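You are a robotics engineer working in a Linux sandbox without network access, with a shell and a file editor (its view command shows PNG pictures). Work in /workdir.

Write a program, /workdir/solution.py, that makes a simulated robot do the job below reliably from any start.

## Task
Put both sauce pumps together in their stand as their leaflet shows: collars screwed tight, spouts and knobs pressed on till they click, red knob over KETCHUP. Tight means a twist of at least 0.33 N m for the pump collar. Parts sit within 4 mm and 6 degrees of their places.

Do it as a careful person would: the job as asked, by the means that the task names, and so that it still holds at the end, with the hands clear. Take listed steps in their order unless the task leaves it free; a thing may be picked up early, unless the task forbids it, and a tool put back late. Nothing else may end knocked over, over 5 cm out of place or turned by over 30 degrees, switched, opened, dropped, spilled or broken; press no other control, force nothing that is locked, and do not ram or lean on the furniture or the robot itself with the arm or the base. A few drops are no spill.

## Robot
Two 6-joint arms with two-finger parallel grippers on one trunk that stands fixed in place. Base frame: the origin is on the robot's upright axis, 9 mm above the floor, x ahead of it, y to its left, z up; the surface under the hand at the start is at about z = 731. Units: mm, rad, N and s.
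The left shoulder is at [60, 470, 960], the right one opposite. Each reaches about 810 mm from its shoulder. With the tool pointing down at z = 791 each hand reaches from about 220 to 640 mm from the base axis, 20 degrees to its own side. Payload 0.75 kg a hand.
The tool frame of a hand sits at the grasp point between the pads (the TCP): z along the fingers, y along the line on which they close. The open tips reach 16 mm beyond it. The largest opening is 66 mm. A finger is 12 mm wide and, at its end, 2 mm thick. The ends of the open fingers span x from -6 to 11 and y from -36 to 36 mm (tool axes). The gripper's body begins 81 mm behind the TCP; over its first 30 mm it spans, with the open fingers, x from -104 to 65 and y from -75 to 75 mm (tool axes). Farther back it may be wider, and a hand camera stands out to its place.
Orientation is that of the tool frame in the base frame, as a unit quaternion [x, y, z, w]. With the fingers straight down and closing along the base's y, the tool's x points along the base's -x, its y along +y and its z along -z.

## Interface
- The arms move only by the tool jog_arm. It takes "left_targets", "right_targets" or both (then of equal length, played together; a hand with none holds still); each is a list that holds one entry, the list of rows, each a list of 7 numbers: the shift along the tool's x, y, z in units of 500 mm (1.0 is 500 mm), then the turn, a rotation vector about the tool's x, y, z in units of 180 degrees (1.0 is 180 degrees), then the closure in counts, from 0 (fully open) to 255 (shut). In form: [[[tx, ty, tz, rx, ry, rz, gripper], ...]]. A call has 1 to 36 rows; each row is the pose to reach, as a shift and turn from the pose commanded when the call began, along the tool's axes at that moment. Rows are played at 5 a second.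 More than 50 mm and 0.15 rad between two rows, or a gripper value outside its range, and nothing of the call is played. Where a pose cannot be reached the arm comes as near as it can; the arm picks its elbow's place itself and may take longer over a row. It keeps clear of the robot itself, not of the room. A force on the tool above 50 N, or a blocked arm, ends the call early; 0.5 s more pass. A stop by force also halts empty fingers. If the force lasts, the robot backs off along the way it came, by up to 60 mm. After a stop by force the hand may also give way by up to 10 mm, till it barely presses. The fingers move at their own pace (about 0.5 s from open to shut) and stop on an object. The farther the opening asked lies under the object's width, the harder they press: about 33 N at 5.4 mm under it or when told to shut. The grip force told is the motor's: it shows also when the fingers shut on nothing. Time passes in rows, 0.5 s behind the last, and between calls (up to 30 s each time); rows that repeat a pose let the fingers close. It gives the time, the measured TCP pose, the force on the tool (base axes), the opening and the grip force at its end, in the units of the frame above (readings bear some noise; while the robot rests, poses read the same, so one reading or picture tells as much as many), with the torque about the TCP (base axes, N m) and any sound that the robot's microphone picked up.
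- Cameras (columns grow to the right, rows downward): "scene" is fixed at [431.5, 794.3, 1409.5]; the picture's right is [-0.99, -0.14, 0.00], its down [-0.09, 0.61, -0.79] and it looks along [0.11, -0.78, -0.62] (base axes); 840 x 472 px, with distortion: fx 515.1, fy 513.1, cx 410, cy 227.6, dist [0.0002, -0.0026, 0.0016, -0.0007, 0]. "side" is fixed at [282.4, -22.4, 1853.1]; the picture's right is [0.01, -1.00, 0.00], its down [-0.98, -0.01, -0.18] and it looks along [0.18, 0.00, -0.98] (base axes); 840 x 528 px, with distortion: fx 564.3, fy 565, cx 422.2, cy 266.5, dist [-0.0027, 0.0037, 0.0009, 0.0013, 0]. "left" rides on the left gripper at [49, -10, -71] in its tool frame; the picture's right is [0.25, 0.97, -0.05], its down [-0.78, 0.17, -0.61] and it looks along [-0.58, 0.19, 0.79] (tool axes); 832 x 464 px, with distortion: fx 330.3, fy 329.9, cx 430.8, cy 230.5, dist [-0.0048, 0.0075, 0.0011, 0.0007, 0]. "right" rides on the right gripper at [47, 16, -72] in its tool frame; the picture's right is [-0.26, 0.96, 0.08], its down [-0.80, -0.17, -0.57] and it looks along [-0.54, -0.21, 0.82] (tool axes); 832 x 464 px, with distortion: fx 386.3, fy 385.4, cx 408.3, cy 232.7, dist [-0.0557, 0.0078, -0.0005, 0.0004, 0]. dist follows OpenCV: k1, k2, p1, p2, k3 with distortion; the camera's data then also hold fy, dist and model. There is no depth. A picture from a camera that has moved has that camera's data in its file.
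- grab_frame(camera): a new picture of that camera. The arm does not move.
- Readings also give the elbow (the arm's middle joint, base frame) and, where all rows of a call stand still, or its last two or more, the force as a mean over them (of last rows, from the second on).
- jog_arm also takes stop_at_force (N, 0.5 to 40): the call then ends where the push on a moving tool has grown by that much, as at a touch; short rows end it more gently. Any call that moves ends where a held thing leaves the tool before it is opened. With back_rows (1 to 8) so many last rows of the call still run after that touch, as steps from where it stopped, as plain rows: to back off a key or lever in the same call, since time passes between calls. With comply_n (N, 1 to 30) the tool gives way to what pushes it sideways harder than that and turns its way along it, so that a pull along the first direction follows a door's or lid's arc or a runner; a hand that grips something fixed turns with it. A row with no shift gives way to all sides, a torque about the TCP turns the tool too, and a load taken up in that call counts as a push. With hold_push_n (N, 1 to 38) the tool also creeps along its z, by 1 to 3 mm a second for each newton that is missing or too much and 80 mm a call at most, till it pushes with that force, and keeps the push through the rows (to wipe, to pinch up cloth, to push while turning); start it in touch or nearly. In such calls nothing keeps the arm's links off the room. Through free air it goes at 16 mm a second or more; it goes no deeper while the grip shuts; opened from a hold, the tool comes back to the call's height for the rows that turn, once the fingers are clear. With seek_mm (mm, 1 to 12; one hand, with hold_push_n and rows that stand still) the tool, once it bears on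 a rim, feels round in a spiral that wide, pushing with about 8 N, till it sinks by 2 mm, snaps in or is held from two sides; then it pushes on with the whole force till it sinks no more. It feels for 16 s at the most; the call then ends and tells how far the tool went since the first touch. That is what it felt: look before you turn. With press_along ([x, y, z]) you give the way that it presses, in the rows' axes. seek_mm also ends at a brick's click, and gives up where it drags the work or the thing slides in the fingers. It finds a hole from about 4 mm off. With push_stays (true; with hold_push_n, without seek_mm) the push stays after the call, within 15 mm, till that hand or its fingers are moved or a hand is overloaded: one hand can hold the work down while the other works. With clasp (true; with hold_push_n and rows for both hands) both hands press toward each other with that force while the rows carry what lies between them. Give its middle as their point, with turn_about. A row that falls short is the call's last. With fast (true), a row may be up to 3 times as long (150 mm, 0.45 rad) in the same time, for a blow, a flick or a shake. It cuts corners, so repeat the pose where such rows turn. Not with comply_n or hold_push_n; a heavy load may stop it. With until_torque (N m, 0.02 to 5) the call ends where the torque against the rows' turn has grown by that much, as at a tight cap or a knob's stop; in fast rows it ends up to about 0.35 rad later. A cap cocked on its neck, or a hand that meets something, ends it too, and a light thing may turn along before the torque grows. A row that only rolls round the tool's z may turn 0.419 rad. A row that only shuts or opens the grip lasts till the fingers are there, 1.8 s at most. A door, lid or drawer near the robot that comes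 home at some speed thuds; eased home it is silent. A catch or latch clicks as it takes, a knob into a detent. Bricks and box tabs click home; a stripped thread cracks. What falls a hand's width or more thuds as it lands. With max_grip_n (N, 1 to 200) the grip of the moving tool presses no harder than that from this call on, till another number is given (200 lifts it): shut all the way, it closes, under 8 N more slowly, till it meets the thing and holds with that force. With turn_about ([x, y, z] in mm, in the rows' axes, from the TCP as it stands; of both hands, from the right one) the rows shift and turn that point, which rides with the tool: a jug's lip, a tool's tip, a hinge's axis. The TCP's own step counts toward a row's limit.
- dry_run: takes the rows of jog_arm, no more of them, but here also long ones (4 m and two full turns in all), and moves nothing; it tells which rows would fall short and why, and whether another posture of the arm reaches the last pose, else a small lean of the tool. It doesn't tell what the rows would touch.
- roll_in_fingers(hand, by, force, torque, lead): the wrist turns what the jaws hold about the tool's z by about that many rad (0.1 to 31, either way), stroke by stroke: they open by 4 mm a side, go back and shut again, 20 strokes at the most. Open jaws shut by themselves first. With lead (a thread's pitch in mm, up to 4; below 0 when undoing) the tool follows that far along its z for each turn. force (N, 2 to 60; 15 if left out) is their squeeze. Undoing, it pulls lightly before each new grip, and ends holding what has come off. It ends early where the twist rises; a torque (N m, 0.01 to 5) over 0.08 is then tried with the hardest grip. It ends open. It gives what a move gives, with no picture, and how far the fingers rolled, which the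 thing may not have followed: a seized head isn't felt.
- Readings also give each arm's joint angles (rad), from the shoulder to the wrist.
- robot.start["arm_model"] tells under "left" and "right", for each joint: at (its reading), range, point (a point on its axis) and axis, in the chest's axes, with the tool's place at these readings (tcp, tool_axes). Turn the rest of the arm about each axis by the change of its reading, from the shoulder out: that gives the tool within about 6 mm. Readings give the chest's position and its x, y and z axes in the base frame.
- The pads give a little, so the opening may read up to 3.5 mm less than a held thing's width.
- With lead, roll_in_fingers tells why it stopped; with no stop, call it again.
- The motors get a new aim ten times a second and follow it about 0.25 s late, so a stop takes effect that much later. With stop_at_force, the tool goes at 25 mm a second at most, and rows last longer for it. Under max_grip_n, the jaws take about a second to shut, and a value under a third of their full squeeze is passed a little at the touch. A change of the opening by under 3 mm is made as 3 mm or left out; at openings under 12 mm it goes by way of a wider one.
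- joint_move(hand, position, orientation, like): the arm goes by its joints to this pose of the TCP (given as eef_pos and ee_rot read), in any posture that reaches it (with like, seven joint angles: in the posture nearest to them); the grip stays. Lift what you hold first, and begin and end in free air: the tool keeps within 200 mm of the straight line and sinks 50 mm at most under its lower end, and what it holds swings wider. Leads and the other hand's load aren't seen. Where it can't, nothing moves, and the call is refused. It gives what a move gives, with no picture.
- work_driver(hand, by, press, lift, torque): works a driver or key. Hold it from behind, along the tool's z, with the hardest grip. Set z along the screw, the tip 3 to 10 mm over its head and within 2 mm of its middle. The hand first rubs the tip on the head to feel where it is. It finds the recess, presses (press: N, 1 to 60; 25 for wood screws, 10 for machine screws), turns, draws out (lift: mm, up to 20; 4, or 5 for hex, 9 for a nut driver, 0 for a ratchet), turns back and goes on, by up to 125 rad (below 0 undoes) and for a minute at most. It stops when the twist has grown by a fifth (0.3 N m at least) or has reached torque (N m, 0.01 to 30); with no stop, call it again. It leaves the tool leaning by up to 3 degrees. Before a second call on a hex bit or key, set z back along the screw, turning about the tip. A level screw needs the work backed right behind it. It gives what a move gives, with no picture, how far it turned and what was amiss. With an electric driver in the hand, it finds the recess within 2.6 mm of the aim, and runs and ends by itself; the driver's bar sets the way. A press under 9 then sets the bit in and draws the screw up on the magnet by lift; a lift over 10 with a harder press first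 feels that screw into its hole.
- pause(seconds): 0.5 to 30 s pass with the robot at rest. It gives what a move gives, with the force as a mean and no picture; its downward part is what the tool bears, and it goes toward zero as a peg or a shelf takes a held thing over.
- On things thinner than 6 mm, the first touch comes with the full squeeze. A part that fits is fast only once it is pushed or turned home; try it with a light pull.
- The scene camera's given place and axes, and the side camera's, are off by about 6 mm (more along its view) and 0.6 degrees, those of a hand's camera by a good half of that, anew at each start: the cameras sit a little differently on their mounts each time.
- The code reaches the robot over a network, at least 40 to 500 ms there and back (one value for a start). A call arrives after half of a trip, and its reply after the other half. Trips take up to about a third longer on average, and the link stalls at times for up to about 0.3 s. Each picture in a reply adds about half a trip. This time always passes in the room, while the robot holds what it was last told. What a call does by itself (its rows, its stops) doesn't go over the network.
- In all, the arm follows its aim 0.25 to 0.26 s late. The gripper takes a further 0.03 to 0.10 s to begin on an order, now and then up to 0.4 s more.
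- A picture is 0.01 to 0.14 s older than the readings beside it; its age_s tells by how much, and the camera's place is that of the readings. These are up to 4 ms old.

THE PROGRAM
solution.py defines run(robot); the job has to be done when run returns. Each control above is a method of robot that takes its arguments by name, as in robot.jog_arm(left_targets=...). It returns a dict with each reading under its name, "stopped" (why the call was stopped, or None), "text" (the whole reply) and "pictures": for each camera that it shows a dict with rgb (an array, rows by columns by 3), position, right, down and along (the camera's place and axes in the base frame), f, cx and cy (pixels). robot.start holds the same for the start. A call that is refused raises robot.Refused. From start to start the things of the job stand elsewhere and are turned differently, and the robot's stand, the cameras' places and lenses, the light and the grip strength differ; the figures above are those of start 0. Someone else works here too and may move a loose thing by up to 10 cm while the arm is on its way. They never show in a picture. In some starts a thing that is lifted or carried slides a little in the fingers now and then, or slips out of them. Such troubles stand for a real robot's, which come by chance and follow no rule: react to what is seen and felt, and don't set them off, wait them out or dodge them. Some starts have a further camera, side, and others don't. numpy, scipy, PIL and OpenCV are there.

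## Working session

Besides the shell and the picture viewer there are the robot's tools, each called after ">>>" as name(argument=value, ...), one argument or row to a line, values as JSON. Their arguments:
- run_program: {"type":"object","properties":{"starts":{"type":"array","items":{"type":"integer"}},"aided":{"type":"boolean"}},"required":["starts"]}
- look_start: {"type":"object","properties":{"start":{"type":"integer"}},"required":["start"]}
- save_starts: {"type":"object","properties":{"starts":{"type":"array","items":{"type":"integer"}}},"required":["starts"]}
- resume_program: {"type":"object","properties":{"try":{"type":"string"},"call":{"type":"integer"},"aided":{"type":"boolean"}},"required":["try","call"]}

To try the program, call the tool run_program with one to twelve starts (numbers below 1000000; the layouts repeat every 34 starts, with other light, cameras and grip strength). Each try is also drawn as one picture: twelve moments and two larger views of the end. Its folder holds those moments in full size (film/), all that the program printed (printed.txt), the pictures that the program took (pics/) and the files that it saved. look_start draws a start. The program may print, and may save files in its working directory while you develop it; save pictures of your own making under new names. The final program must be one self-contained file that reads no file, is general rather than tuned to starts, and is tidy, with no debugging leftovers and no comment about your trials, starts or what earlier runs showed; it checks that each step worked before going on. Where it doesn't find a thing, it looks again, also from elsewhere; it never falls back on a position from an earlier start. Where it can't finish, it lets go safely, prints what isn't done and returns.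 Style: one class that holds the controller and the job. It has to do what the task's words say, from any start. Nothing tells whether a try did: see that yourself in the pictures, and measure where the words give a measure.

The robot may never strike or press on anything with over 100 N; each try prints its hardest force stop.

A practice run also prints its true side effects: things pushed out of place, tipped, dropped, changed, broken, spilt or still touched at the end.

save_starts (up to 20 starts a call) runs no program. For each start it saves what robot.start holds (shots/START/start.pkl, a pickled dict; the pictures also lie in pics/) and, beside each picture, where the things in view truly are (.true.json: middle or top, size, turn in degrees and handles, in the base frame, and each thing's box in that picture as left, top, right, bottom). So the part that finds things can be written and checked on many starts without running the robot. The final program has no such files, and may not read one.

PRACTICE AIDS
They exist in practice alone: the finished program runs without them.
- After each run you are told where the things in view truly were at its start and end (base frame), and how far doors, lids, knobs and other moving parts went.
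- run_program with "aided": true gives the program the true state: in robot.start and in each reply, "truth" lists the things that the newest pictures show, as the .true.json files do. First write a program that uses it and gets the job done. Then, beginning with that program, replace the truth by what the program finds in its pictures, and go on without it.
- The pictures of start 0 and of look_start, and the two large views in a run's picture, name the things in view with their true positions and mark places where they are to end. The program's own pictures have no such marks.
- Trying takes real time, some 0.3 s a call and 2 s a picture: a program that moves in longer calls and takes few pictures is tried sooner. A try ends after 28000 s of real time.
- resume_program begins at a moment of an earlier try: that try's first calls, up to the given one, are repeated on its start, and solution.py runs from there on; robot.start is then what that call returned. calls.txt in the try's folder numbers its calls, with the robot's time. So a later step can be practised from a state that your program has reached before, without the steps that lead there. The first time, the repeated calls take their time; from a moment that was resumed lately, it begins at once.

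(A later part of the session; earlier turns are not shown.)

```bash
cd /workdir && wc -l code/*.py && cat code/a_geom.py code/b_sight.py
```

```text
   317 code/a_geom.py
    98 code/b_sight.py
   108 code/c_arms.py
   169 code/d_parts.py
   358 code/e_know.py
   236 code/f_move.py
   100 code/g_plan.py
   593 code/h_job.py
     5 code/z_end.py
  1984 total
"""Puts two sauce pumps together in their stand with a two-armed robot.

A small convolutional net names the piece of a part that each pixel shows. Meshes of the parts are fitted to
these maps, which gives the poses of the parts, of what is in the hands and of the hands themselves.
Lengths are in mm, angles in rad, and poses are 4 x 4 matrices.
"""
import base64
import contextlib
import io
import itertools
import lzma
from types import SimpleNamespace as Record

import cv2
import numpy as np
from scipy.spatial.transform import Rotation

# ---------------------------------------------------------------------------------------------------- poses

X, Y, Z = np.eye(3)
DEG = np.pi / 180


def norm(v):
    return np.linalg.norm(v, axis=-1)


def unit(v):
    return np.asarray(v, float) / (norm(v)[..., None] + 1e-12)


def turn(vector):
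    """Rotation matrices from rotation vectors."""
    vector = np.array(vector, float)
    return Rotation.from_rotvec(vector.reshape(-1, 3)).as_matrix().reshape(vector.shape + (3,))


def turn_vector(R):
    """Rotation vectors from rotation matrices or poses."""
    return Rotation.from_matrix(R[..., :3, :3].reshape(-1, 3, 3).copy()).as_rotvec().reshape(R.shape[:-2] + (3,))


def skew(v):
    return np.array([[0, -v[2], v[1]], [v[2], 0, -v[0]], [-v[1], v[0], 0]])


def about(axis, angle):
    """Rotation matrices about a unit axis."""
    K, angle = skew(axis), np.asarray(angle, float)[..., None, None]
    return np.eye(3) + np.sin(angle) * K + (1 - np.cos(angle)) * (K @ K)


def angle_between(a, b):
    return np.arccos(np.clip((unit(a) * unit(b)).sum(-1), -1, 1))


def aligning(a, b):
    """The shortest rotation that takes direction a to direction b."""
    return turn(unit(np.cross(a, b) + 1e-7 * Y) * angle_between(a, b))


def pose(R=np.eye(3), at=(0, 0, 0)):
    T = np.zeros(np.broadcast_shapes(np.shape(R)[:-2], np.shape(at)[:-1]) + (4, 4))
    T[..., :3, :3], T[..., :3, 3], T[..., 3, 3] = R, at, 1
    return T


def inverse(T):
    R = np.swapaxes(T[..., :3, :3], -1, -2)
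    return pose(R, -(R @ T[..., :3, 3:])[..., 0])


def apply(T, points):
    """Points taken through a pose or a stack of poses."""
    points = np.asarray(points, float)
    moved = points @ np.swapaxes(T[..., :3, :3], -1, -2)
    return moved + (T[..., None, :3, 3] if points.ndim > 1 else T[..., :3, 3])


def shifted(T, by):
    return pose(at=by) @ T


def swung(T, R, pivot):
    return pose(R, pivot - R @ pivot) @ T


def scaled(T, scale):
    return T * [scale, scale, scale, 1]


def stretched(T, scale):
    return pose(T[..., :3, :3], T[..., :3, 3] * scale)


def nudged(T, step):
    """The pose turned about its own origin by step[:3] and shifted by step[3:]."""
    return pose(turn(step[..., :3]) @ T[..., :3, :3], T[..., :3, 3] + step[..., 3:])


def gap(A, B):
    """The step that nudges A to B."""
    R = B[..., :3, :3] @ np.swapaxes(A[..., :3, :3], -1, -2)
    return np.concatenate([turn_vector(R), B[..., :3, 3] - A[..., :3, 3]], -1)


def span(A, B, lever=200):
    """How far apart two poses are, with the turn counted at a lever."""
    step = gap(A, B)
    return np.maximum(lever * norm(step[..., :3]), norm(step[..., 3:]))


def heading(T):
    """The turn about z that comes nearest to a rotation."""
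    return np.arctan2(T[..., 1, 0] - T[..., 0, 1], T[..., 0, 0] + T[..., 1, 1])


# --------------------------------------------------------------------------------------------------- shapes

LABELS = ("room mat holder robot rim wall well tray ketchup mustard pan pan_in grate grate_side jar jar_in lid "
          "lid_under neck neck_in socket socket_in barrel flange bore ball spring spring_end rod piston collar "
          "collar_top collar_in knob knob_top stem tube hub plug").split()
L = Record(**{name: number for number, name in enumerate(LABELS)})
ALIKE = np.where(np.isin(np.arange(256), [L.tube, L.hub, L.plug]), L.rod, np.arange(256))


def loft(rings, labels):
    """Vertices, faces and face labels of the skin over a row of closed rings."""
    rings = np.asarray(rings, float)
    count, n, _ = rings.shape
    a = np.arange((count - 1) * n)
    b = a - a % n + (a + 1) % n
    faces = np.r_[np.c_[a, b, b + n], np.c_[a, b + n, a + n]]
    return rings.reshape(-1, 3), faces, np.tile(np.repeat(np.broadcast_to(labels, count - 1), n), 2)


def lathe(profile, labels, at=(0, 0), half=(0, 0), n=28):
    """A profile of (radius, z) swept round a rectangle of the given half sizes; radius None is its middle."""
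    angle = (np.arange(n) + .5) * 2 * np.pi / n
    out = np.c_[np.cos(angle), np.sin(angle)] / (np.cos(np.pi / n) if half[0] else np.sinc(1 / n) ** 2)
    rings = [np.c_[(0 * out if r is None else np.sign(out) * half + out * r) + at, np.full(n, z)] for r, z in profile]
    return loft(rings, labels)


def box(x0, x1, y0, y1, z0, z1, labels):
    return lathe([(None, z0), (0, z0), (0, z1), (None, z1)], labels, ((x0 + x1) / 2, (y0 + y1) / 2),
                 ((x1 - x0) / 2, (y1 - y0) / 2), 4)


def pipe(path, radius, label, n=14):
    """A closed pipe along a path of (x, z)."""
    path = np.insert(np.array(path, float), 1, 0, axis=1)
    along = unit(np.diff(path, axis=0))
    across = np.cross(Y, unit(np.r_[along[:1], along[1:] + along[:-1], along[-1:]]))
    angle = np.arange(n)[:, None] * 2 * np.pi / n
    rings = path[:, None] + radius * (across[:, None] * np.cos(angle) + Y * np.sin(angle))
    return loft(np.r_[0 * rings[:1] + path[0], rings, 0 * rings[:1] + path[-1]], label)


def mesh(*pieces):
    """Joins pieces and lists the edges that may show as an outline or as a border between two labels."""
    sizes = [len(piece[0]) for piece in pieces]
    starts = np.cumsum([0] + sizes[:-1])
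    V = np.concatenate([piece[0] for piece in pieces])
    _, first, same = np.unique(np.c_[V.round(3), np.repeat(starts, sizes)], True, True, axis=0)
    F = first[same.ravel()][np.concatenate([piece[1] + start for piece, start in zip(pieces, starts)])]
    N = np.cross(V[F[:, 1]] - V[F[:, 0]], V[F[:, 2]] - V[F[:, 0]])
    real = norm(N) > 1e-6
    F, N, labels = F[real], unit(N[real]), np.concatenate([piece[2] for piece in pieces])[real]
    ends = np.sort(np.r_[F[:, :2], F[:, 1:], F[:, ::2]], axis=1)
    key = ends @ [len(V), 1]
    one, other = np.unique(key, True)[1], len(key) - 1 - np.unique(key[::-1], True)[1]
    E = np.c_[ends[one], one % len(F), other % len(F)]
    border = (labels[E[:, 2]] != labels[E[:, 3]]) | (one == other)
    keep = border | ((N[E[:, 2]] * N[E[:, 3]]).sum(1) < .99999)
    middle = (V.min(0) + V.max(0)) / 2
    return Record(V=V, F=F, N=N, D=(N * V[F[:, 0]]).sum(1), labels=labels, E=E[keep], border=border[keep],
                  middle=middle, radius=norm(V - middle).max())


def stand_pieces():
    def ring(x, y0, y1, z):
        return [(x, max(y0, y1), z), (-x, max(y0, y1), z), (-x, min(y0, y1), z), (x, min(y0, y1), z)]

    pieces = [lathe([(0, 8.1), (0, 84.2)], L.wall, half=(59.4, 111.8), n=4), box(-124.6, 59.4, -111.8, 111.8, 0, 8.1, L.wall),
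              lathe([(0, 8.1), (0, 11.5), (-2.9, 11.5), (-2.9, 8.2), (None, 8.2)], [L.wall] * 2 + [L.tray] * 2,
                    (TRAY_X, 0), (31.6, 107), 4)]
    for side, label in ((1, L.ketchup), (-1, L.mustard)):
        y = side * BAY_Y
        rings = [ring(59.4, 0, side * 111.8, 84.2), ring(52.3, y - 47.2, y + 47.2, 84.2),
                 ring(52.3, y - 47.2, y + 47.2, 8.2), ring(0, y, y, 8.2)]
        pieces += [loft(rings, [L.rim, L.well, L.well]), box(-59.9, -59.4, y - 40.1, y + 40.1, 45.5, 75.9, label)]
    return pieces


def finger_pieces():
    """The finger on the tool's +y side, with its pad at y = 0."""
    def ring(points, y):
        x, z = np.array(points).T
        y = np.interp(z, [-64, -39.5, 16.7], y)
        return np.c_[x, y, z + .109 * y]

    edge = [(-1.8, 16.7), (8.3, 16.7), (18.9, -38.8), (25.5, -45.7), (26.5, -47.6), (29.3, -54.9), (28.3, -59.9),
            (23.1, -63.8), (-19, -61.7), (-25.1, -58.4), (-27.8, -52.2), (-25.3, -46.8), (-21.9, -39.8)]
    window = [(1.8, -1.4), (1.9, -1.4), (10.1, -43.6), (14.5, -48.2), (18.3, -52.3), (18.9, -53.2), (18.8, -54.7),
              (17.6, -55.9), (-18, -55.5), (-19.1, -55.3), (-18.4, -54.4), (-16.5, -49.7), (-13.7, -44.3)]
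    pad, back = [8.9, 5.65, .16], [24.6, 24.65, 1.15]
    rings = [ring(window, back), ring(window, pad), ring(edge, pad), ring(edge, back), ring(window, back)]
    return [loft(rings, L.robot), box(-19.5, 19, 8.1, 25.7, -75.3, -61, L.robot)]


def holder_pieces(x, y, outer, inner, height):
    return [lathe([(outer, 0), (outer, height), (inner, height), (inner, 0)], L.holder, (x, y), n=20)]


TRAY_X, BAY_Y, NECK_X, SOCKET_X = -93.2, 54, 18.1, -29.9
HOLDERS = [(x, side * y, outer, inner, height) for side in (1, -1) for x, y, outer, inner, height in (
    (-19.7, 175.2, 18, 15, 24), (-19.7, 240.3, 14.4, 11.5, 13.6), (-19.7, 305.3, 6.7, 0, 13.6),
    (-11.6, 375.5, 11, 5.7, 13.9), (-81.8, 325.4, 7.3, 4.7, 5))]
PIECES = {
    "mat": [lathe([(0, -8.2), (0, -1.5), (-1.5, 0), (None, 0)], L.mat, (-19.9, 0), (159.9, 410.2), 4)],
    "stand": stand_pieces(),
    **{f"holder{number}": holder_pieces(*holder) for number, holder in enumerate(HOLDERS)},
    "pan": [lathe([(None, 0), (3.5, 0), (4.5, 1), (5, 13.4), (4.4, 14), (2.2, 14), (2, 3), (None, 3)],
                  [L.pan] * 5 + [L.pan_in] * 2, half=(21.5, 95), n=16)],
    "grate": [box(-21.5, 21.5, -94.5, 94.5, 13.5, 16, [L.grate_side, L.grate_side, L.grate]),
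              box(-21.5, -19, -94.5, 94.5, 0, 13.5, L.grate_side), box(19, 21.5, -94.5, 94.5, 0, 13.5, L.grate_side)],
    "jar": [lathe([(None, 0), (5.6, 0), (6.6, 1), (7, 91.4), (6.4, 92), (4.6, 92), (4.2, 3), (None, 3)],
                  [L.jar] * 5 + [L.jar_in] * 2, half=(43, 38), n=20)],
    "lid": [box(-52, 52, -47, 47, 6, 8.1, [L.lid_under, L.lid, L.lid]),
            lathe([(-2, 6), (-2, 0), (0, 0), (0, 6)], L.lid_under, half=(45.5, 40.5), n=4),
            lathe([(18, 8.1), (18, 12.8), (18.9, 13.8), (18.9, 22.5), (18.2, 24.6), (14.3, 24.6), (14.3, 8.2),
                   (None, 8.2)], [L.neck] * 5 + [L.neck_in] * 2, (NECK_X, 0)),
            lathe([(10.4, 8.1), (10.4, 22.5), (6, 22.5), (6, 8.2), (None, 8.2)], [L.socket] * 2 + [L.socket_in] * 2,
                  (SOCKET_X, 0), n=20)],
    "barrel": [lathe([(None, 0), (11.5, 0), (13.7, 3), (13.7, 85), (17.5, 85), (17.5, 95), (12, 95), (12, 6), (None, 6)],
                     [L.barrel] * 3 + [L.flange] * 3 + [L.bore] * 2)],
    "ball": [lathe([(8.06 * np.sin(a), 8 - 8.06 * np.cos(a)) for a in np.linspace(0, np.pi, 11)], L.ball, n=20)],
    "spring": [lathe([(None, .5), (9.7, .5), (9.7, 49.5), (None, 49.5)], [L.spring_end, L.spring, L.spring_end], n=20)],
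    "plunger": [lathe([(None, 0), (7.8, 0), (10.3, 2.5), (10.3, 13), (5.9, 13), (5.9, 71.5), (4.5, 73), (None, 73)],
                      [L.piston] * 4 + [L.rod] * 3, n=20)],
    "collar": [lathe([(20.5, 0), (23.9, 0), (24.4, 3), (24.4, 23), (22.1, 26.5), (6.8, 26.5), (6.8, 23), (20.5, 23),
                      (20.5, 0)], [L.collar] * 4 + [L.collar_top] + [L.collar_in] * 3)],
    "knob": [lathe([(None, 0), (13.9, 0), (13.9, 14), (21, 15), (21, 27), (18.1, 30), (None, 30)],
                   [L.stem] * 2 + [L.knob] * 2 + [L.knob_top] * 2)],
    "spout": [lathe([(None, 0), (3.5, 0), (4.6, 1.5), (4.6, 14.3), (8.5, 14.3), (8.5, 33), (None, 33)],
                    [L.plug] * 3 + [L.hub] * 3, n=20),
              pipe([(0, 33), (0, 42.3), (-.6, 46.7), (-2.5, 49.8), (-5.7, 51.7), (-10, 52.3), (-50.6, 52.3), (-55, 51.6),
                    (-58.5, 49.6), (-60.9, 46.4), (-62.2, 42), (-63.4, 33.7)], 4.65, L.tube)],
    "finger": finger_pieces(),
    "leaflets": [box(0, 2, -470, 470, 0, 305, L.room)],
}
MESHES = {name: mesh(*pieces) for name, pieces in PIECES.items()}


def facing(shape, M):
    return shape.N @ np.linalg.solve(M[:3, :3], -M[:3, 3]) > shape.D


def cast(items, rays):
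    """Depth, label and item number of what each ray (x, y, 1) hits first; an item is (mesh, pose in the camera)."""
    depth, label, owner = np.full(len(rays), 1e4), np.zeros(len(rays), int), np.full(len(rays), -1)
    directions, rays = unit(rays), rays.astype("f")
    for number, (shape, M) in enumerate(items):
        middle = apply(M, shape.middle)
        outside = middle @ middle - shape.radius ** 2 * 1.1
        near = np.flatnonzero(directions @ middle > (np.sqrt(outside) if outside > 0 else -1e9))
        if not len(near):
            continue
        front = facing(shape, M)
        if not front.any():
            continue
        corners = apply(M, shape.V)[shape.F[front]]
        planes = np.cross(corners, corners[:, [1, 2, 0]])
        planes = (planes / ((planes[:, 0] * corners[:, 2]).sum(1)[:, None, None] - 1e-9)).astype("f")
        a, b, c = (rays[near] @ planes[:, k].T for k in range(3))
        closeness = (a + b + c) * (np.minimum(np.minimum(a, b), c) >= 0)
        face = closeness.argmax(1)
        distance = 1 / np.maximum(closeness[np.arange(len(near)), face], 1e-5)
        hit = distance < depth[near]
        depth[near[hit]], label[near[hit]], owner[near[hit]] = distance[hit], shape.labels[front][face[hit]], number
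    return depth, label, owner


def outline(items, focal, spacing=5, which=None):
    """Visible points on the borders between labels, every few pixels, with the labels inside and outside."""
    found = [np.zeros((0, 6))]
    for number in range(len(items)) if which is None else which:
        shape, M = items[number]
        a, b = facing(shape, M)[shape.E[:, 2:].T]
        A, B = apply(M, shape.V)[shape.E[(a != b) | (a & shape.border), :2].T]
        ahead = np.maximum(A[:, 2], B[:, 2]) > 15
        if not ahead.any():
            continue
        A, B = A[ahead], B[ahead]
        cut = A + (B - A) * (15 - A[:, 2:]) / (B[:, 2:] - A[:, 2:] + 1e-9)
        A, B = np.where(A[:, 2:] < 15, cut, A), np.where(B[:, 2:] < 15, cut, B)
        run = B[:, :2] / B[:, 2:] - A[:, :2] / A[:, 2:]
        ends = np.r_[0, np.cumsum(norm(run) + 1e-9)]
        step = np.clip(ends[-1] / 60, 1.5 / focal, spacing / focal)
        marks = np.arange(step / 2, ends[-1], step)
        i = np.searchsorted(ends, marks) - 1
        t = ((marks - ends[i]) / np.diff(ends)[i])[:, None]
        P = A[i] + (B[i] - A[i]) * t * A[i, 2:] / (t * A[i, 2:] + (1 - t) * B[i, 2:])
        rows = np.c_[P, unit(run)[i, ::-1] * [1, -1], np.full(len(i), number)]
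        found.append(rows[(np.abs(P[:, :2] / P[:, 2:]) * focal < (450, 290)).all(1)])
    found = np.concatenate(found)
    P, normal, item = found[:, :3], found[:, 3:5], found[:, 5].astype(int)
    rays, aside = P / P[:, 2:], np.c_[normal, 0 * item] * .8 / focal
    depth, label, owner = (values.reshape(2, -1) for values in cast(items, np.r_[rays - aside, rays + aside]))
    label = ALIKE[label]
    seen = (depth.max(0) > P[:, 2] * (1 - 2.8 / focal)) & (owner == item).any(0) & (label[0] != label[1])
    flip = owner[0] != item
    normal, label = np.where(flip[:, None], -normal, normal), np.where(flip, label[::-1], label)
    return Record(P=P[seen], normal=normal[seen], item=item[seen], inside=label[0, seen], outside=label[1, seen])


# ------------------------------------------------------------------------------------------------- pictures

CHANNELS = (32, 48, 64, 64, 64)
COLOUR_MIX = np.array([[1.4, 8, 0], [1.4, -8, -8], [1.4, 0, 8]], "f")
BEYOND = 255


def load_net():
    """The net's layers as (weights, bias); the weights are stored as whole steps."""
    shapes = [(48, 32), (288, 32)]
    for a, b in zip(CHANNELS, CHANNELS[1:]):
        shapes += [(4 * a, b), (9 * b, b), (9 * b, b)]
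    for a, b in zip(CHANNELS[::-1], CHANNELS[-2::-1]):
        shapes += [(a, b), (9 * b, b)]
    data, layers = io.BytesIO(lzma.decompress(base64.b85decode("".join(WEIGHTS.split())))), []
    for rows, columns in shapes + [(32, len(LABELS))]:
        step, bias = np.frombuffer(data.read(4 * columns), "<f2").astype("f").reshape(2, -1)
        layers.append((np.frombuffer(data.read(rows * columns), "i1").reshape(rows, columns) * step, bias))
    return layers


def segment(net, rgb):
    """The label of each pixel of an upright picture."""
    layers = iter(net)

    def relu(x):
        return np.maximum(x, 0)

    def mix(x):
        weights, bias = next(layers)
        return (x.reshape(-1, len(weights)) @ weights + bias).reshape(*x.shape[:2], -1)

    def convolve(x):
        (weights, bias), (h, w, c) = next(layers), x.shape
        flat, y = np.pad(x, ((1, 2), (1, 1), (0, 0))).reshape(-1, c), np.tile(bias, (h * (w + 2), 1))
        for k, tap in enumerate(weights.reshape(9, c, -1)):
            y += flat[k // 3 * (w + 2) + k % 3:][:len(y)] @ tap
        return y.reshape(h, w + 2, -1)[:, :w]

    height, width = rgb.shape[:2]
    x = np.pad(rgb, ((0, -height % 32), (0, -width % 32), (0, 0)), "edge").astype("f")
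    x = np.pad((np.sqrt(x / 255) - .62) @ COLOUR_MIX, ((1, 1), (1, 1), (0, 0)))
    x, finer = relu(convolve(relu(mix(np.lib.stride_tricks.sliding_window_view(x, (4, 4, 3))[::2, ::2])))), []
    for _ in CHANNELS[1:]:
        finer.append(x)
        x = relu(mix(x.reshape(x.shape[0] // 2, 2, x.shape[1] // 2, -1).swapaxes(1, 2)))
        x = relu(x + convolve(relu(convolve(x))))
    while finer:
        x = relu(finer.pop() + cv2.resize(mix(relu(x)), None, fx=2, fy=2))
        x = x + convolve(x)
    return cv2.resize(mix(x), None, fx=2, fy=2).argmax(2)[:height, :width].astype("u1")


def camera_pose(picture):
    axes = np.transpose([picture["right"], picture["down"], picture["along"]])
    return pose(turn(turn_vector(axes)), picture["position"])


def develop(net, picture):
    """A view: the picture as a pinhole camera would take it, with its labels."""
    rgb, focal, cx, cy = np.ascontiguousarray(picture["rgb"], "u1"), picture["f"], picture["cx"], picture["cy"]
    real, ideal = (np.array([[focal, 0, cx], [0, fy, cy], [0, 0, 1]]) for fy in (picture.get("fy", focal), focal))
    distortion = np.array(picture.get("dist", np.zeros(5)), float)
    maps = cv2.initUndistortRectifyMap(real, distortion, None, ideal, rgb.shape[1::-1], cv2.CV_32FC1)
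    rgb = cv2.remap(rgb, *maps, cv2.INTER_CUBIC, borderMode=cv2.BORDER_REPLICATE)
    quarters = round(np.arctan2(picture["right"][2], -picture["down"][2]) / (90 * DEG))
    labels = np.rot90(segment(net, np.rot90(rgb, quarters)), -quarters)
    labels = np.pad(np.where(labels == L.mustard, L.ketchup, labels)[3:-3, 3:-3], 3, constant_values=BEYOND)
    return Record(rgb=rgb, labels=labels, focal=focal, centre=np.array([cx, cy]), camera=None)


def labels_at(view, points):
    """The labels at points (x, y) of the plane one unit before the camera."""
    column, row = np.moveaxis((points * view.focal + view.centre + .5).astype(int), -1, 0)
    return view.labels[row.clip(0, view.labels.shape[0] - 1), column.clip(0, view.labels.shape[1] - 1)]


def rays_through(view, rows, columns):
    return np.c_[(np.c_[columns, rows] - view.centre) / view.focal, np.ones(len(rows))]


def edge_offsets(view, edge, reach):
    """By how many pixels the borders in a view lie outside an outline, and how far each can be trusted."""
    steps, each = reach[:, None] * np.linspace(-1, 1, 42), np.arange(len(reach))
    points = (edge.P[:, :2] / edge.P[:, 2:])[:, None] + edge.normal[:, None] * steps[..., None] / view.focal
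    found = ALIKE[labels_at(view, points)]
    beyond = ALIKE[labels_at(view, points[:, 1:] + edge.normal[:, None] * 1.5 / view.focal)]
    inside = found == edge.inside[:, None]
    expected = (found[:, 1:] == edge.outside[:, None]) | (beyond == edge.outside[:, None])
    likely = expected | (np.maximum(beyond, found[:, 1:]) <= L.holder) & (edge.inside[:, None] > L.holder)
    middles = (steps[:, 1:] + steps[:, :-1]) / 2
    doubt = np.where(inside[:, :-1] & ~inside[:, 1:] & likely, np.abs(middles) + ~expected * reach[:, None] / 2, np.inf)
    best = doubt.argmin(1)
    trust = np.isfinite(doubt[each, best]) * np.where(expected[each, best], 1, .4)
    hidden = (found[:, 14:28] == BEYOND) | (found[:, 14:28] == L.robot) & (edge.inside[:, None] != L.robot)
    return middles[each, best], trust, hidden.any(1)
```

```bash
cd /workdir && for f in /tmp/s1.log /tmp/s2.log /tmp/chain.log; do tail -n 3 $f; done; ls data/*.npy | head -60 | xargs -n 10; cat code/c_arms.py code/d_parts.py
```

```text
data/leaf_raw.npy data/n1.npy data/n2.npy data/n3.npy data/n5.npy data/pano_raw.npy data/rooms.npy data/syn_41_0.npy data/syn_41_1.npy data/syn_41_2.npy
data/syn_41_3.npy data/syn_41_4.npy data/syn_41_5.npy data/syn_41_6.npy data/syn_41_7.npy data/syn_41_8.npy data/syn_42_0.npy data/syn_42_1.npy data/syn_42_2.npy data/syn_42_3.npy
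data/syn_42_4.npy data/syn_42_5.npy data/syn_42_6.npy data/syn_43_0.npy data/syn_43_1.npy
# ------------------------------------------------------------------------------------------------- the arms

HANDS = ("left", "right")
SIDE = {"left": 1, "right": -1}
UPPER_ARM, FOREARM, HAND = np.array([60., 0, 300]), 300, 199.7
WIDE_OPEN, FULL_SQUEEZE = 66, 200
JOINT_LOW, JOINT_HIGH = np.array([-3, -1.78, .07, -3, -1.8, -3]), np.array([3, 1.19, 3, 3, 2.15, 3])
TIPS = np.array([3.2, 0, 16.7])
BENT = np.array([0, 0, 0, 0, 9, 0])
LEAST_MOVE = np.array([.035, .035, .05, .12, .08, .2]) * DEG
STIFFNESS = np.array([65, 240, 235, 58, 78, 30]) * 1000.
MIRROR = np.diag([1., -1, 1, 1])
DOWN = np.diag([-1., 1, -1])


def links(shoulder, q):
    """Poses of the upper arm, the forearm, the rolled forearm and the tool at joint angles q (..., 6)."""
    upper = pose(about(Z, q[..., 0]) @ about(Y, q[..., 1]), shoulder)
    fore = upper @ pose(about(Y, q[..., 2] - np.pi / 2), UPPER_ARM)
    rolled = fore @ pose(about(X, q[..., 3]), FOREARM * X)
    tool = rolled @ pose(about(Y, q[..., 4]) @ about(X, q[..., 5])) @ pose(about(Y, np.pi / 2), HAND * X)
    return upper, fore, rolled, tool


def joints(shoulder, T, near=np.zeros(6)):
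    """Joint angles for tool poses, and the angle by which they keep off their limits (below 0: out of reach)."""
    wrist = T[..., :3, 3] - HAND * T[..., :3, 2] - shoulder
    upper, lean = norm(UPPER_ARM), np.arctan2(UPPER_ARM[0], UPPER_ARM[2])
    stretch = (norm(wrist) ** 2 - upper ** 2 - FOREARM ** 2) / (2 * upper * FOREARM)
    bend = np.arccos(np.clip(stretch, -1, .99))
    swing = np.arctan2(wrist[..., 1], wrist[..., 0])
    pitch = (np.arctan2(norm(wrist[..., :2]), wrist[..., 2]) - lean
             - np.arctan2(FOREARM * np.sin(bend), upper + FOREARM * np.cos(bend)))
    M = about(Y, np.pi / 2 - pitch - bend - lean) @ about(Z, -swing) @ T[..., :3, :3] @ about(Y, -np.pi / 2)
    one, other = (np.stack([swing, pitch, bend + lean, np.arctan2(sign * M[..., 1, 0], -sign * M[..., 2, 0]),
                            sign * np.arccos(np.clip(M[..., 0, 0], -1, 1)),
                            np.arctan2(sign * M[..., 0, 1], sign * M[..., 0, 2])], -1) for sign in (1, -1))
    q = np.where((norm(one - near) < norm(other - near))[..., None], one, other)
    return q, np.minimum(np.minimum(q - JOINT_LOW, JOINT_HIGH - q).min(-1), 3 * (.975 - stretch))


def joint_twists(shoulder, q):
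    """Each joint's axis and the speed that it gives to the point at the origin, as columns."""
    upper, fore, rolled, tool = links(shoulder, q)
    axes = np.array([Z, upper[:3, 1], upper[:3, 1], fore[:3, 0], rolled[:3, 1], tool[:3, 2]])
    return np.r_[axes.T, np.cross([shoulder, shoulder, fore[:3, 3]] + [rolled[:3, 3]] * 3, axes).T]


def sag_and_play(q):
    """How far the joints hang beyond their aim by their weight, and how far friction holds them back."""
    upper, fore, rolled, tool = links(np.zeros(3), q)
    hand = .08 * tool[..., :3, 2]
    forearm = hand + .452 * fore[..., :3, 0]
    whole = forearm + .00261 * fore[..., :3, 3]
    load = np.stack([9.81 * (np.cross(Z, lever) * axis).sum(-1) for lever, axis in (
        (whole, Z), (whole, upper[..., :3, 1]), (forearm, upper[..., :3, 1]), (hand, fore[..., :3, 0]),
        (hand, rolled[..., :3, 1]), (hand, Z))], -1)
    return ((load * [0, .123, .11, 1.2, .5, 0] + [0, .1, 0, 0, 0, 0]) * DEG,
            (np.abs(load) * [0, .06, 0, 0, 0, 0] + [.24, .15, .37, .12, .1, .12]) * DEG)


def joint_line(stops, step=.025):
    """Joint angles every few steps on straight lines through some stops."""
    stops = np.array(stops)
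    way = np.r_[0, np.cumsum(norm(np.diff(stops, axis=0) * [1, 1, .7, .35, .35, .25]) + 1e-9)]
    marks = np.linspace(0, way[-1], int(way[-1] / step) + 2)
    return np.transpose([np.interp(marks, way, angles) for angles in stops.T])


def eased(rows):
    """The shares of a way that a few more than so many rows cover, starting and ending slowly."""
    steps = np.arange(int(rows + 1.7)) + .5
    steps = np.minimum(steps, steps[::-1]).clip(None, 1.7)
    return np.cumsum(steps) / steps.sum()


def tool_axes(azimuth, tilt, bank=0):
    """The tool leaning from straight down toward an azimuth, with the camera on its near side."""
    return about(Z, azimuth) @ about(X, bank) @ about(Y, -np.asarray(tilt, float)) @ DOWN


def balls_in(x0, x1, y0, y1, z0, z1, radius):
    """Balls (x, y, z, radius) that fill a box, with a little to spare."""
    rows = [np.linspace(a + radius, b - radius, max(round((b - a) / radius / 1.5), 1))
            for a, b in ((x0, x1), (y0, y1), (z0, z1))]
    return [(*centre, radius * 1.15 + 3) for centre in itertools.product(*rows)]


def finger_balls():
    found, levels = [], [-64, -50, -39.5, 16.7]
    for z in (16.7, 14, 11, 7.5, 3.5, -1, -6, -12, -19, -27, -36, -46, -56, -66):
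        spare = max(10 - z, 0) / 25
        x0, x1 = np.interp(z, levels, [-24, -27, -21.9, -1.8]), np.interp(z, levels, [26, 28, 19, 8.3])
        faces = np.interp(z, levels, [8.9, 7, 5.65, .16]), np.interp(z, levels, [24.6, 24.6, 24.6, 1.15])
        found += [(x, y, z + .109 * y, spare) for x in np.linspace(x0, x1, 3) for y in faces[z > 12:]]
    return np.array(found)


FINGER_BALLS = finger_balls()
PALM_BALLS = np.array(balls_in(-27, 27, -75, 75, -108, -80, 14) + balls_in(-104, -24, -23, 23, -145, -100, 20)
                      + balls_in(-30, 30, -32, 32, -230, -108, 27) + balls_in(27, 65, -24, 24, -111, -72, 10))


def hand_balls(opening):
    finger = FINGER_BALLS + [0, opening / 2, 0, 0]
    return np.r_[finger, finger @ MIRROR, PALM_BALLS]


# ------------------------------------------------------------------------------------------------ the parts

TABLE_Z, ROUND = -10, 24


def solid(z0, z1, outer=0, inner=-9999, at=(0, 0), half=(0, 0)):
    """What lies between two heights and between two distances from a rectangle."""
    return Record(at=np.array([*at, (z0 + z1) / 2], "f"), half=np.array([*half, (z1 - z0) / 2], "f"),
                  inner=inner, outer=outer)


def distance_to(body, points):
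    def corner(a, b):
        return np.hypot(np.maximum(a, 0), np.maximum(b, 0)) + np.minimum(np.maximum(a, b), 0)

    x, y, z = (np.abs(points[..., k] - body.at[k]) - body.half[k] for k in range(3))
    radius = corner(x, y)
    return corner(np.maximum(radius - body.outer, body.inner - radius), z)


SOLIDS = {
    "stand": [solid(0, 84.2, half=(59.4, 111.8)), solid(0, 11.5, 0, -2.9, (TRAY_X, 0), (31.6, 107)),
              solid(0, 8.1, at=(-32.6, 0), half=(92, 111.8))],
    "mat": [solid(0, height, outer, at=(x, y)) for x, y, outer, _, height in HOLDERS],
    "ground": [solid(-99, -1.5, at=(-19.9, 0), half=(159.9, 410.2)), solid(-999, TABLE_Z - 1.5, half=(999, 999))],
    "leaflets": [solid(0, 315, at=(95, 0), half=(105, 480))],
    "platform": [solid(0, 838, half=(205, 720))],
    "pan": [solid(0, 14, 5, 2.1, half=(21.5, 95)), solid(0, 3, 4, half=(21.5, 95))],
    "grate": [solid(0, 16, half=(21.5, 94.5))],
    "jar": [solid(0, 92, 7, 4.4, half=(43, 38)), solid(0, 3, 6, half=(43, 38))],
    "lid": [solid(6, 8.1, half=(52, 47)), solid(0, 6, 0, -2, half=(45.5, 40.5)),
            solid(8, 24.6, 18.9, at=(NECK_X, 0)), solid(8, 22.5, 10.4, at=(SOCKET_X, 0))],
    "barrel": [solid(0, 85, 13.7), solid(85, 95, 17.5, 12)],
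    "ball": [solid(0, 16, 7.5)],
    "spring": [solid(0, 50, 10)],
    "plunger": [solid(0, 13, 10.3), solid(13, 73, 5.9)],
    "collar": [solid(0, 26.5, 24.4)],
    "knob": [solid(0, 15, 13.9), solid(15, 30, 21)],
    "spout": [solid(14.3, 33, 8.5), solid(0, 52, 4.65), solid(47.6, 57, 4.65, at=(-30, 0), half=(26, 0)),
              solid(33.7, 50, 4.65, at=(-62, 0))],
}


def grips(point, width, azimuths=(0,), tilts=range(-170, 181, 10), banks=(0,), beyond=8, lowest=-99, cost=0, play=9):
    """Grips that pinch a part at a point, with the tips so far beyond it but not under a lowest height.

    Each is (pose of the tips in the part, width, opening on the way there, cost); the angles are in degrees.
    """
    found = []
    for azimuth, tilt, bank in itertools.product(azimuths, tilts, banks):
        T = pose(tool_axes(azimuth * DEG, tilt * DEG, bank * DEG), point) @ pose(at=beyond * Z)
        rise = max(lowest - T[2, 3] + 5 * abs(T[2, 0]), 0)
        for extra, more in ((play, 0), (.6 * play, .8))[:1 + (play > 6)]:
            found.append((shifted(T, rise * Z), width, min(width + 2 * extra, WIDE_OPEN), cost + more))
    return found


def edge_grips(x, y, thickness):
    """Grips on both faces of a flat part at a point of its edge."""
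    found = grips((np.hypot(x, y), 0, thickness / 2), thickness, (90,), range(-60, 61, 15), (90,), beyond=3, cost=4, play=6)
    return [(pose(about(Z, np.arctan2(y, x))) @ tips, *rest) for tips, *rest in found]


def resting(shape, ups):
    """Poses in which a mesh touches the ground over the origin, each with one of some directions pointing up."""
    return np.array([pose(R, -(R @ shape.middle) * [1, 1, 0] - (shape.V @ R[2]).min() * Z)
                     for R in (aligning(np.array(up, float), Z) for up in ups)])


def part_kind(name, host, seat, mouth, drop, turns, ups, holds, pushes=()):
    """What is known of a kind of part.

    It belongs at a seat in its host. On the way down it first meets the assembly at the height of its mouth
    above that seat, and it is let go at the height of its drop. It looks the same so many times in a turn about
    z, and it can rest with any of the ups pointing up. It is carried with one of the holds and put in with up to its
    force, after which it may stand proud by some mm; a push fit is then pressed home with one of the pushes.
    """
    shape, random = MESHES[name], np.random.default_rng(0)
    likes = pose(about(Z, np.arange(turns) * 2 * np.pi / turns))
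    flips = {"ball": np.arange(0, 71, 10), "spring": np.array([0, 180])}.get(name, np.zeros(1))
    likes = (likes[:, None] @ swung(np.eye(4), about(Y, -flips * DEG), shape.middle)).reshape(-1, 4, 4)
    corners = shape.V[shape.F]
    area = norm(np.cross(corners[:, 1] - corners[:, 0], corners[:, 2] - corners[:, 0]))
    share = area / np.bincount(shape.labels, area)[shape.labels] ** .7
    face = np.searchsorted(np.cumsum(share), (np.arange(96) + .5) / 96 * share.sum())
    dots = (corners[face] * random.dirichlet([1, 1, 1], 96)[..., None]).sum(1)
    cloud = (corners[:, None] * random.dirichlet([.4] * 3, (len(corners), 24))[..., None]).sum(2).reshape(-1, 3)
    cloud = cloud[np.unique((cloud / (3 + shape.radius / 6)).round(), True, axis=0)[1]]
    worth = np.full(256, .3 if name == "stand" else -.15)
    worth[[L.room, L.mat]], worth[[L.robot, BEYOND]], worth[np.isin(ALIKE, ALIKE[shape.labels])] = -1, 0, .6
    holds, pushes = (Record(**dict(zip(("tips", "widths", "openings", "costs"), map(np.array, zip(*rows))))) if rows else None
                     for rows in (holds, pushes))
    return Record(name=name, host=host, seat=np.array(seat, float), mouth=mouth, drop=drop, turns=turns, likes=likes,
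                  proud={"plunger": 36, "collar": 15, "knob": 9, "spout": 10}.get(name, 2.6),
                  force={"plunger": 34, "knob": 10, "spout": 10}.get(name, 0),
                  bays=(0,) if name in ("pan", "grate") else (1, -1), rests=resting(shape, ups), shape=shape,
                  worth=worth, dots=dots, faces=face, cloud=cloud, holds=holds, pushes=pushes)


LEANS, BELOW, AROUND = range(-70, 71, 5), range(115, 246, 5), range(0, 360, 15)
TIPPED = [(*side, rise) for side in ((1, 0), (-1, 0), (0, 1), (0, -1)) for rise in (.85, .5)]
KINDS = {kind.name: kind for kind in (
    part_kind("pan", "stand", (TRAY_X, 0, 8.2), 3.3, 0, 2, [Z, -Z],
              sum((grips((-25.1, y, 10), 2.8, (90, 270), LEANS, lowest=5.5, cost=abs(y) / 15, play=5)
                   for y in (-40, -20, 0, 20, 40)), grips((0, 98.6, 10), 2.8, (0, 180), LEANS, lowest=5.5, cost=6, play=5))
              + sum((grips((0, y, 6), 53, (90, 270), beyond=3, cost=3, play=6) for y in (-30, 0, 30)), [])
              + edge_grips(21, 0, 14)),
    part_kind("grate", "pan", (0, 0, 3.3), 10.7, 5, 2, [Z, -Z],
              sum((grips((0, y, 13), 43, (90, 270), LEANS, lowest=8, cost=abs(y) / 10, play=5)
                   + grips((0, y, 6), 43, (90, 270), BELOW, beyond=4, play=5) for y in (-40, -20, 0, 20, 40)), [])
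              + edge_grips(18, 0, 16)),
    part_kind("jar", "stand", (0, BAY_Y, 8.2), 76, 0, 2, [Z, X, Y],
              grips((48.8, 0, 87), 2.4, (90, 270), LEANS, lowest=80.5, play=6)
              + grips((0, 43.8, 87), 2.4, (0, 180), LEANS, lowest=80.5, play=6)),
    part_kind("lid", "jar", (0, 0, 86.3), 6, 0, 1, [Z],
              grips((NECK_X, 0, 19), 37.4, AROUND, range(-40, 61, 10), beyond=7, lowest=10.5)
              + sum((grips((x, y, -1.3), 2, (0, 180), BELOW, beyond=3, play=6) for x in (-20, 0, 20) for y in (39.5, -39.5)), [])
              + edge_grips(0, 39, 8) + edge_grips(0, -39, 8) + edge_grips(45, 0, 8) + edge_grips(-46, 0, 8)),
    part_kind("barrel", "lid", (NECK_X, 0, -60.4), 85, 7, ROUND, [Z, (1, 0, .046), -Z],
              grips((0, 0, 90), 35, beyond=9, lowest=81) + grips((0, 0, 90), 35, beyond=2, cost=4)),
    part_kind("ball", "barrel", (0, 0, 6.7), 91, 91, ROUND, [Z],
              grips((0, 0, 8), 16, tilts=(0,), beyond=5.5)),
    part_kind("spring", "barrel", (0, 0, 8.3), 86.7, 60, ROUND, [Z, X],
              grips((0, 0, 41), 20, beyond=7.5)),
    part_kind("plunger", "barrel", (0, 0, 58.4), 36.6, 0, ROUND, [Z, (1, 0, -.075)],
              grips((0, 0, 58), 11.8, beyond=9) + grips((0, 0, 50), 11.8, beyond=5.5, cost=1),
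              grips((0, 0, 63), 11.8, beyond=9)),
    part_kind("collar", "lid", (NECK_X, 0, 12.3), 59, 8, ROUND, [Z, X, -Z],
              grips((0, 0, 15), 48.6, beyond=8)),
    part_kind("knob", "plunger", (0, 0, 60), 13, 2, ROUND, [Z, X, -Z, (.9, 0, .43)],
              grips((0, 0, 21), 42, beyond=8),
              grips((3, 0, 0), 0, tilts=range(10, 61, 10), beyond=0, lowest=31, play=0)),
    part_kind("spout", "lid", (SOCKET_X, 0, 8.2), 14.3, 2, 1, [(.08, 1, -.035), (.08, -1, -.035), Z],
              sum((grips((x, 0, 52.3), 9.3, banks=(90, -90), beyond=3.8, cost=5, play=7) for x in (-20, -40)),
                  grips((0, 0, 26), 17, AROUND, range(-90, 91, 10), beyond=6.5)),
              sum((grips((4, 0, 0), 9.3, (azimuth,), range(10, 81, 10), beyond=0, lowest=34.5, cost=abs(azimuth) / 3, play=6)
                   for azimuth in range(-20, 21, 5)), [])),
)}
HIDDEN = ("ball", "spring")
STAND = part_kind("stand", "mat", (0, 0, 0), 0, 0, 1, [Z], ())


def nearest_like(kind, W, like, scale=1):
    """Of the poses in which a part looks as at W, the one that is turned most like another."""
    if kind.name == "ball":
        return shifted(like, apply(W - like, kind.shape.middle * scale))
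    poses = W @ stretched(kind.likes, scale)
    W = poses[(poses[:, :3, :3] * like[:3, :3]).sum((1, 2)).argmax()]
    return W @ pose(about(Z, heading(inverse(W) @ like))) if kind.turns == ROUND else W


def likeness(kind, poses, views):
    """How well the labels in some views agree with a part at each of some poses in the mat's frame."""
    total = 0
    for view in views:
        M = inverse(view.camera.T) @ poses
        points = apply(M, kind.dots)
        found = labels_at(view, points[..., :2] / np.maximum(points[..., 2:], 1))
        front = inverse(M)[..., :3, 3] @ kind.shape.N[kind.faces].T > kind.shape.D[kind.faces]
        named = front & (found == kind.shape.labels[kind.faces])
        total = total + kind.worth[found].mean(-1) + .6 * named.sum(-1) / (front.sum(-1) + 1)
    return total


def backed(T, by):
    """A tool pose drawn back, half along the fingers and half along z."""
    return shifted(T, unit(Z * np.sign(.3 - T[..., 2, 2:3]) - T[..., :3, 2]) * by)
```

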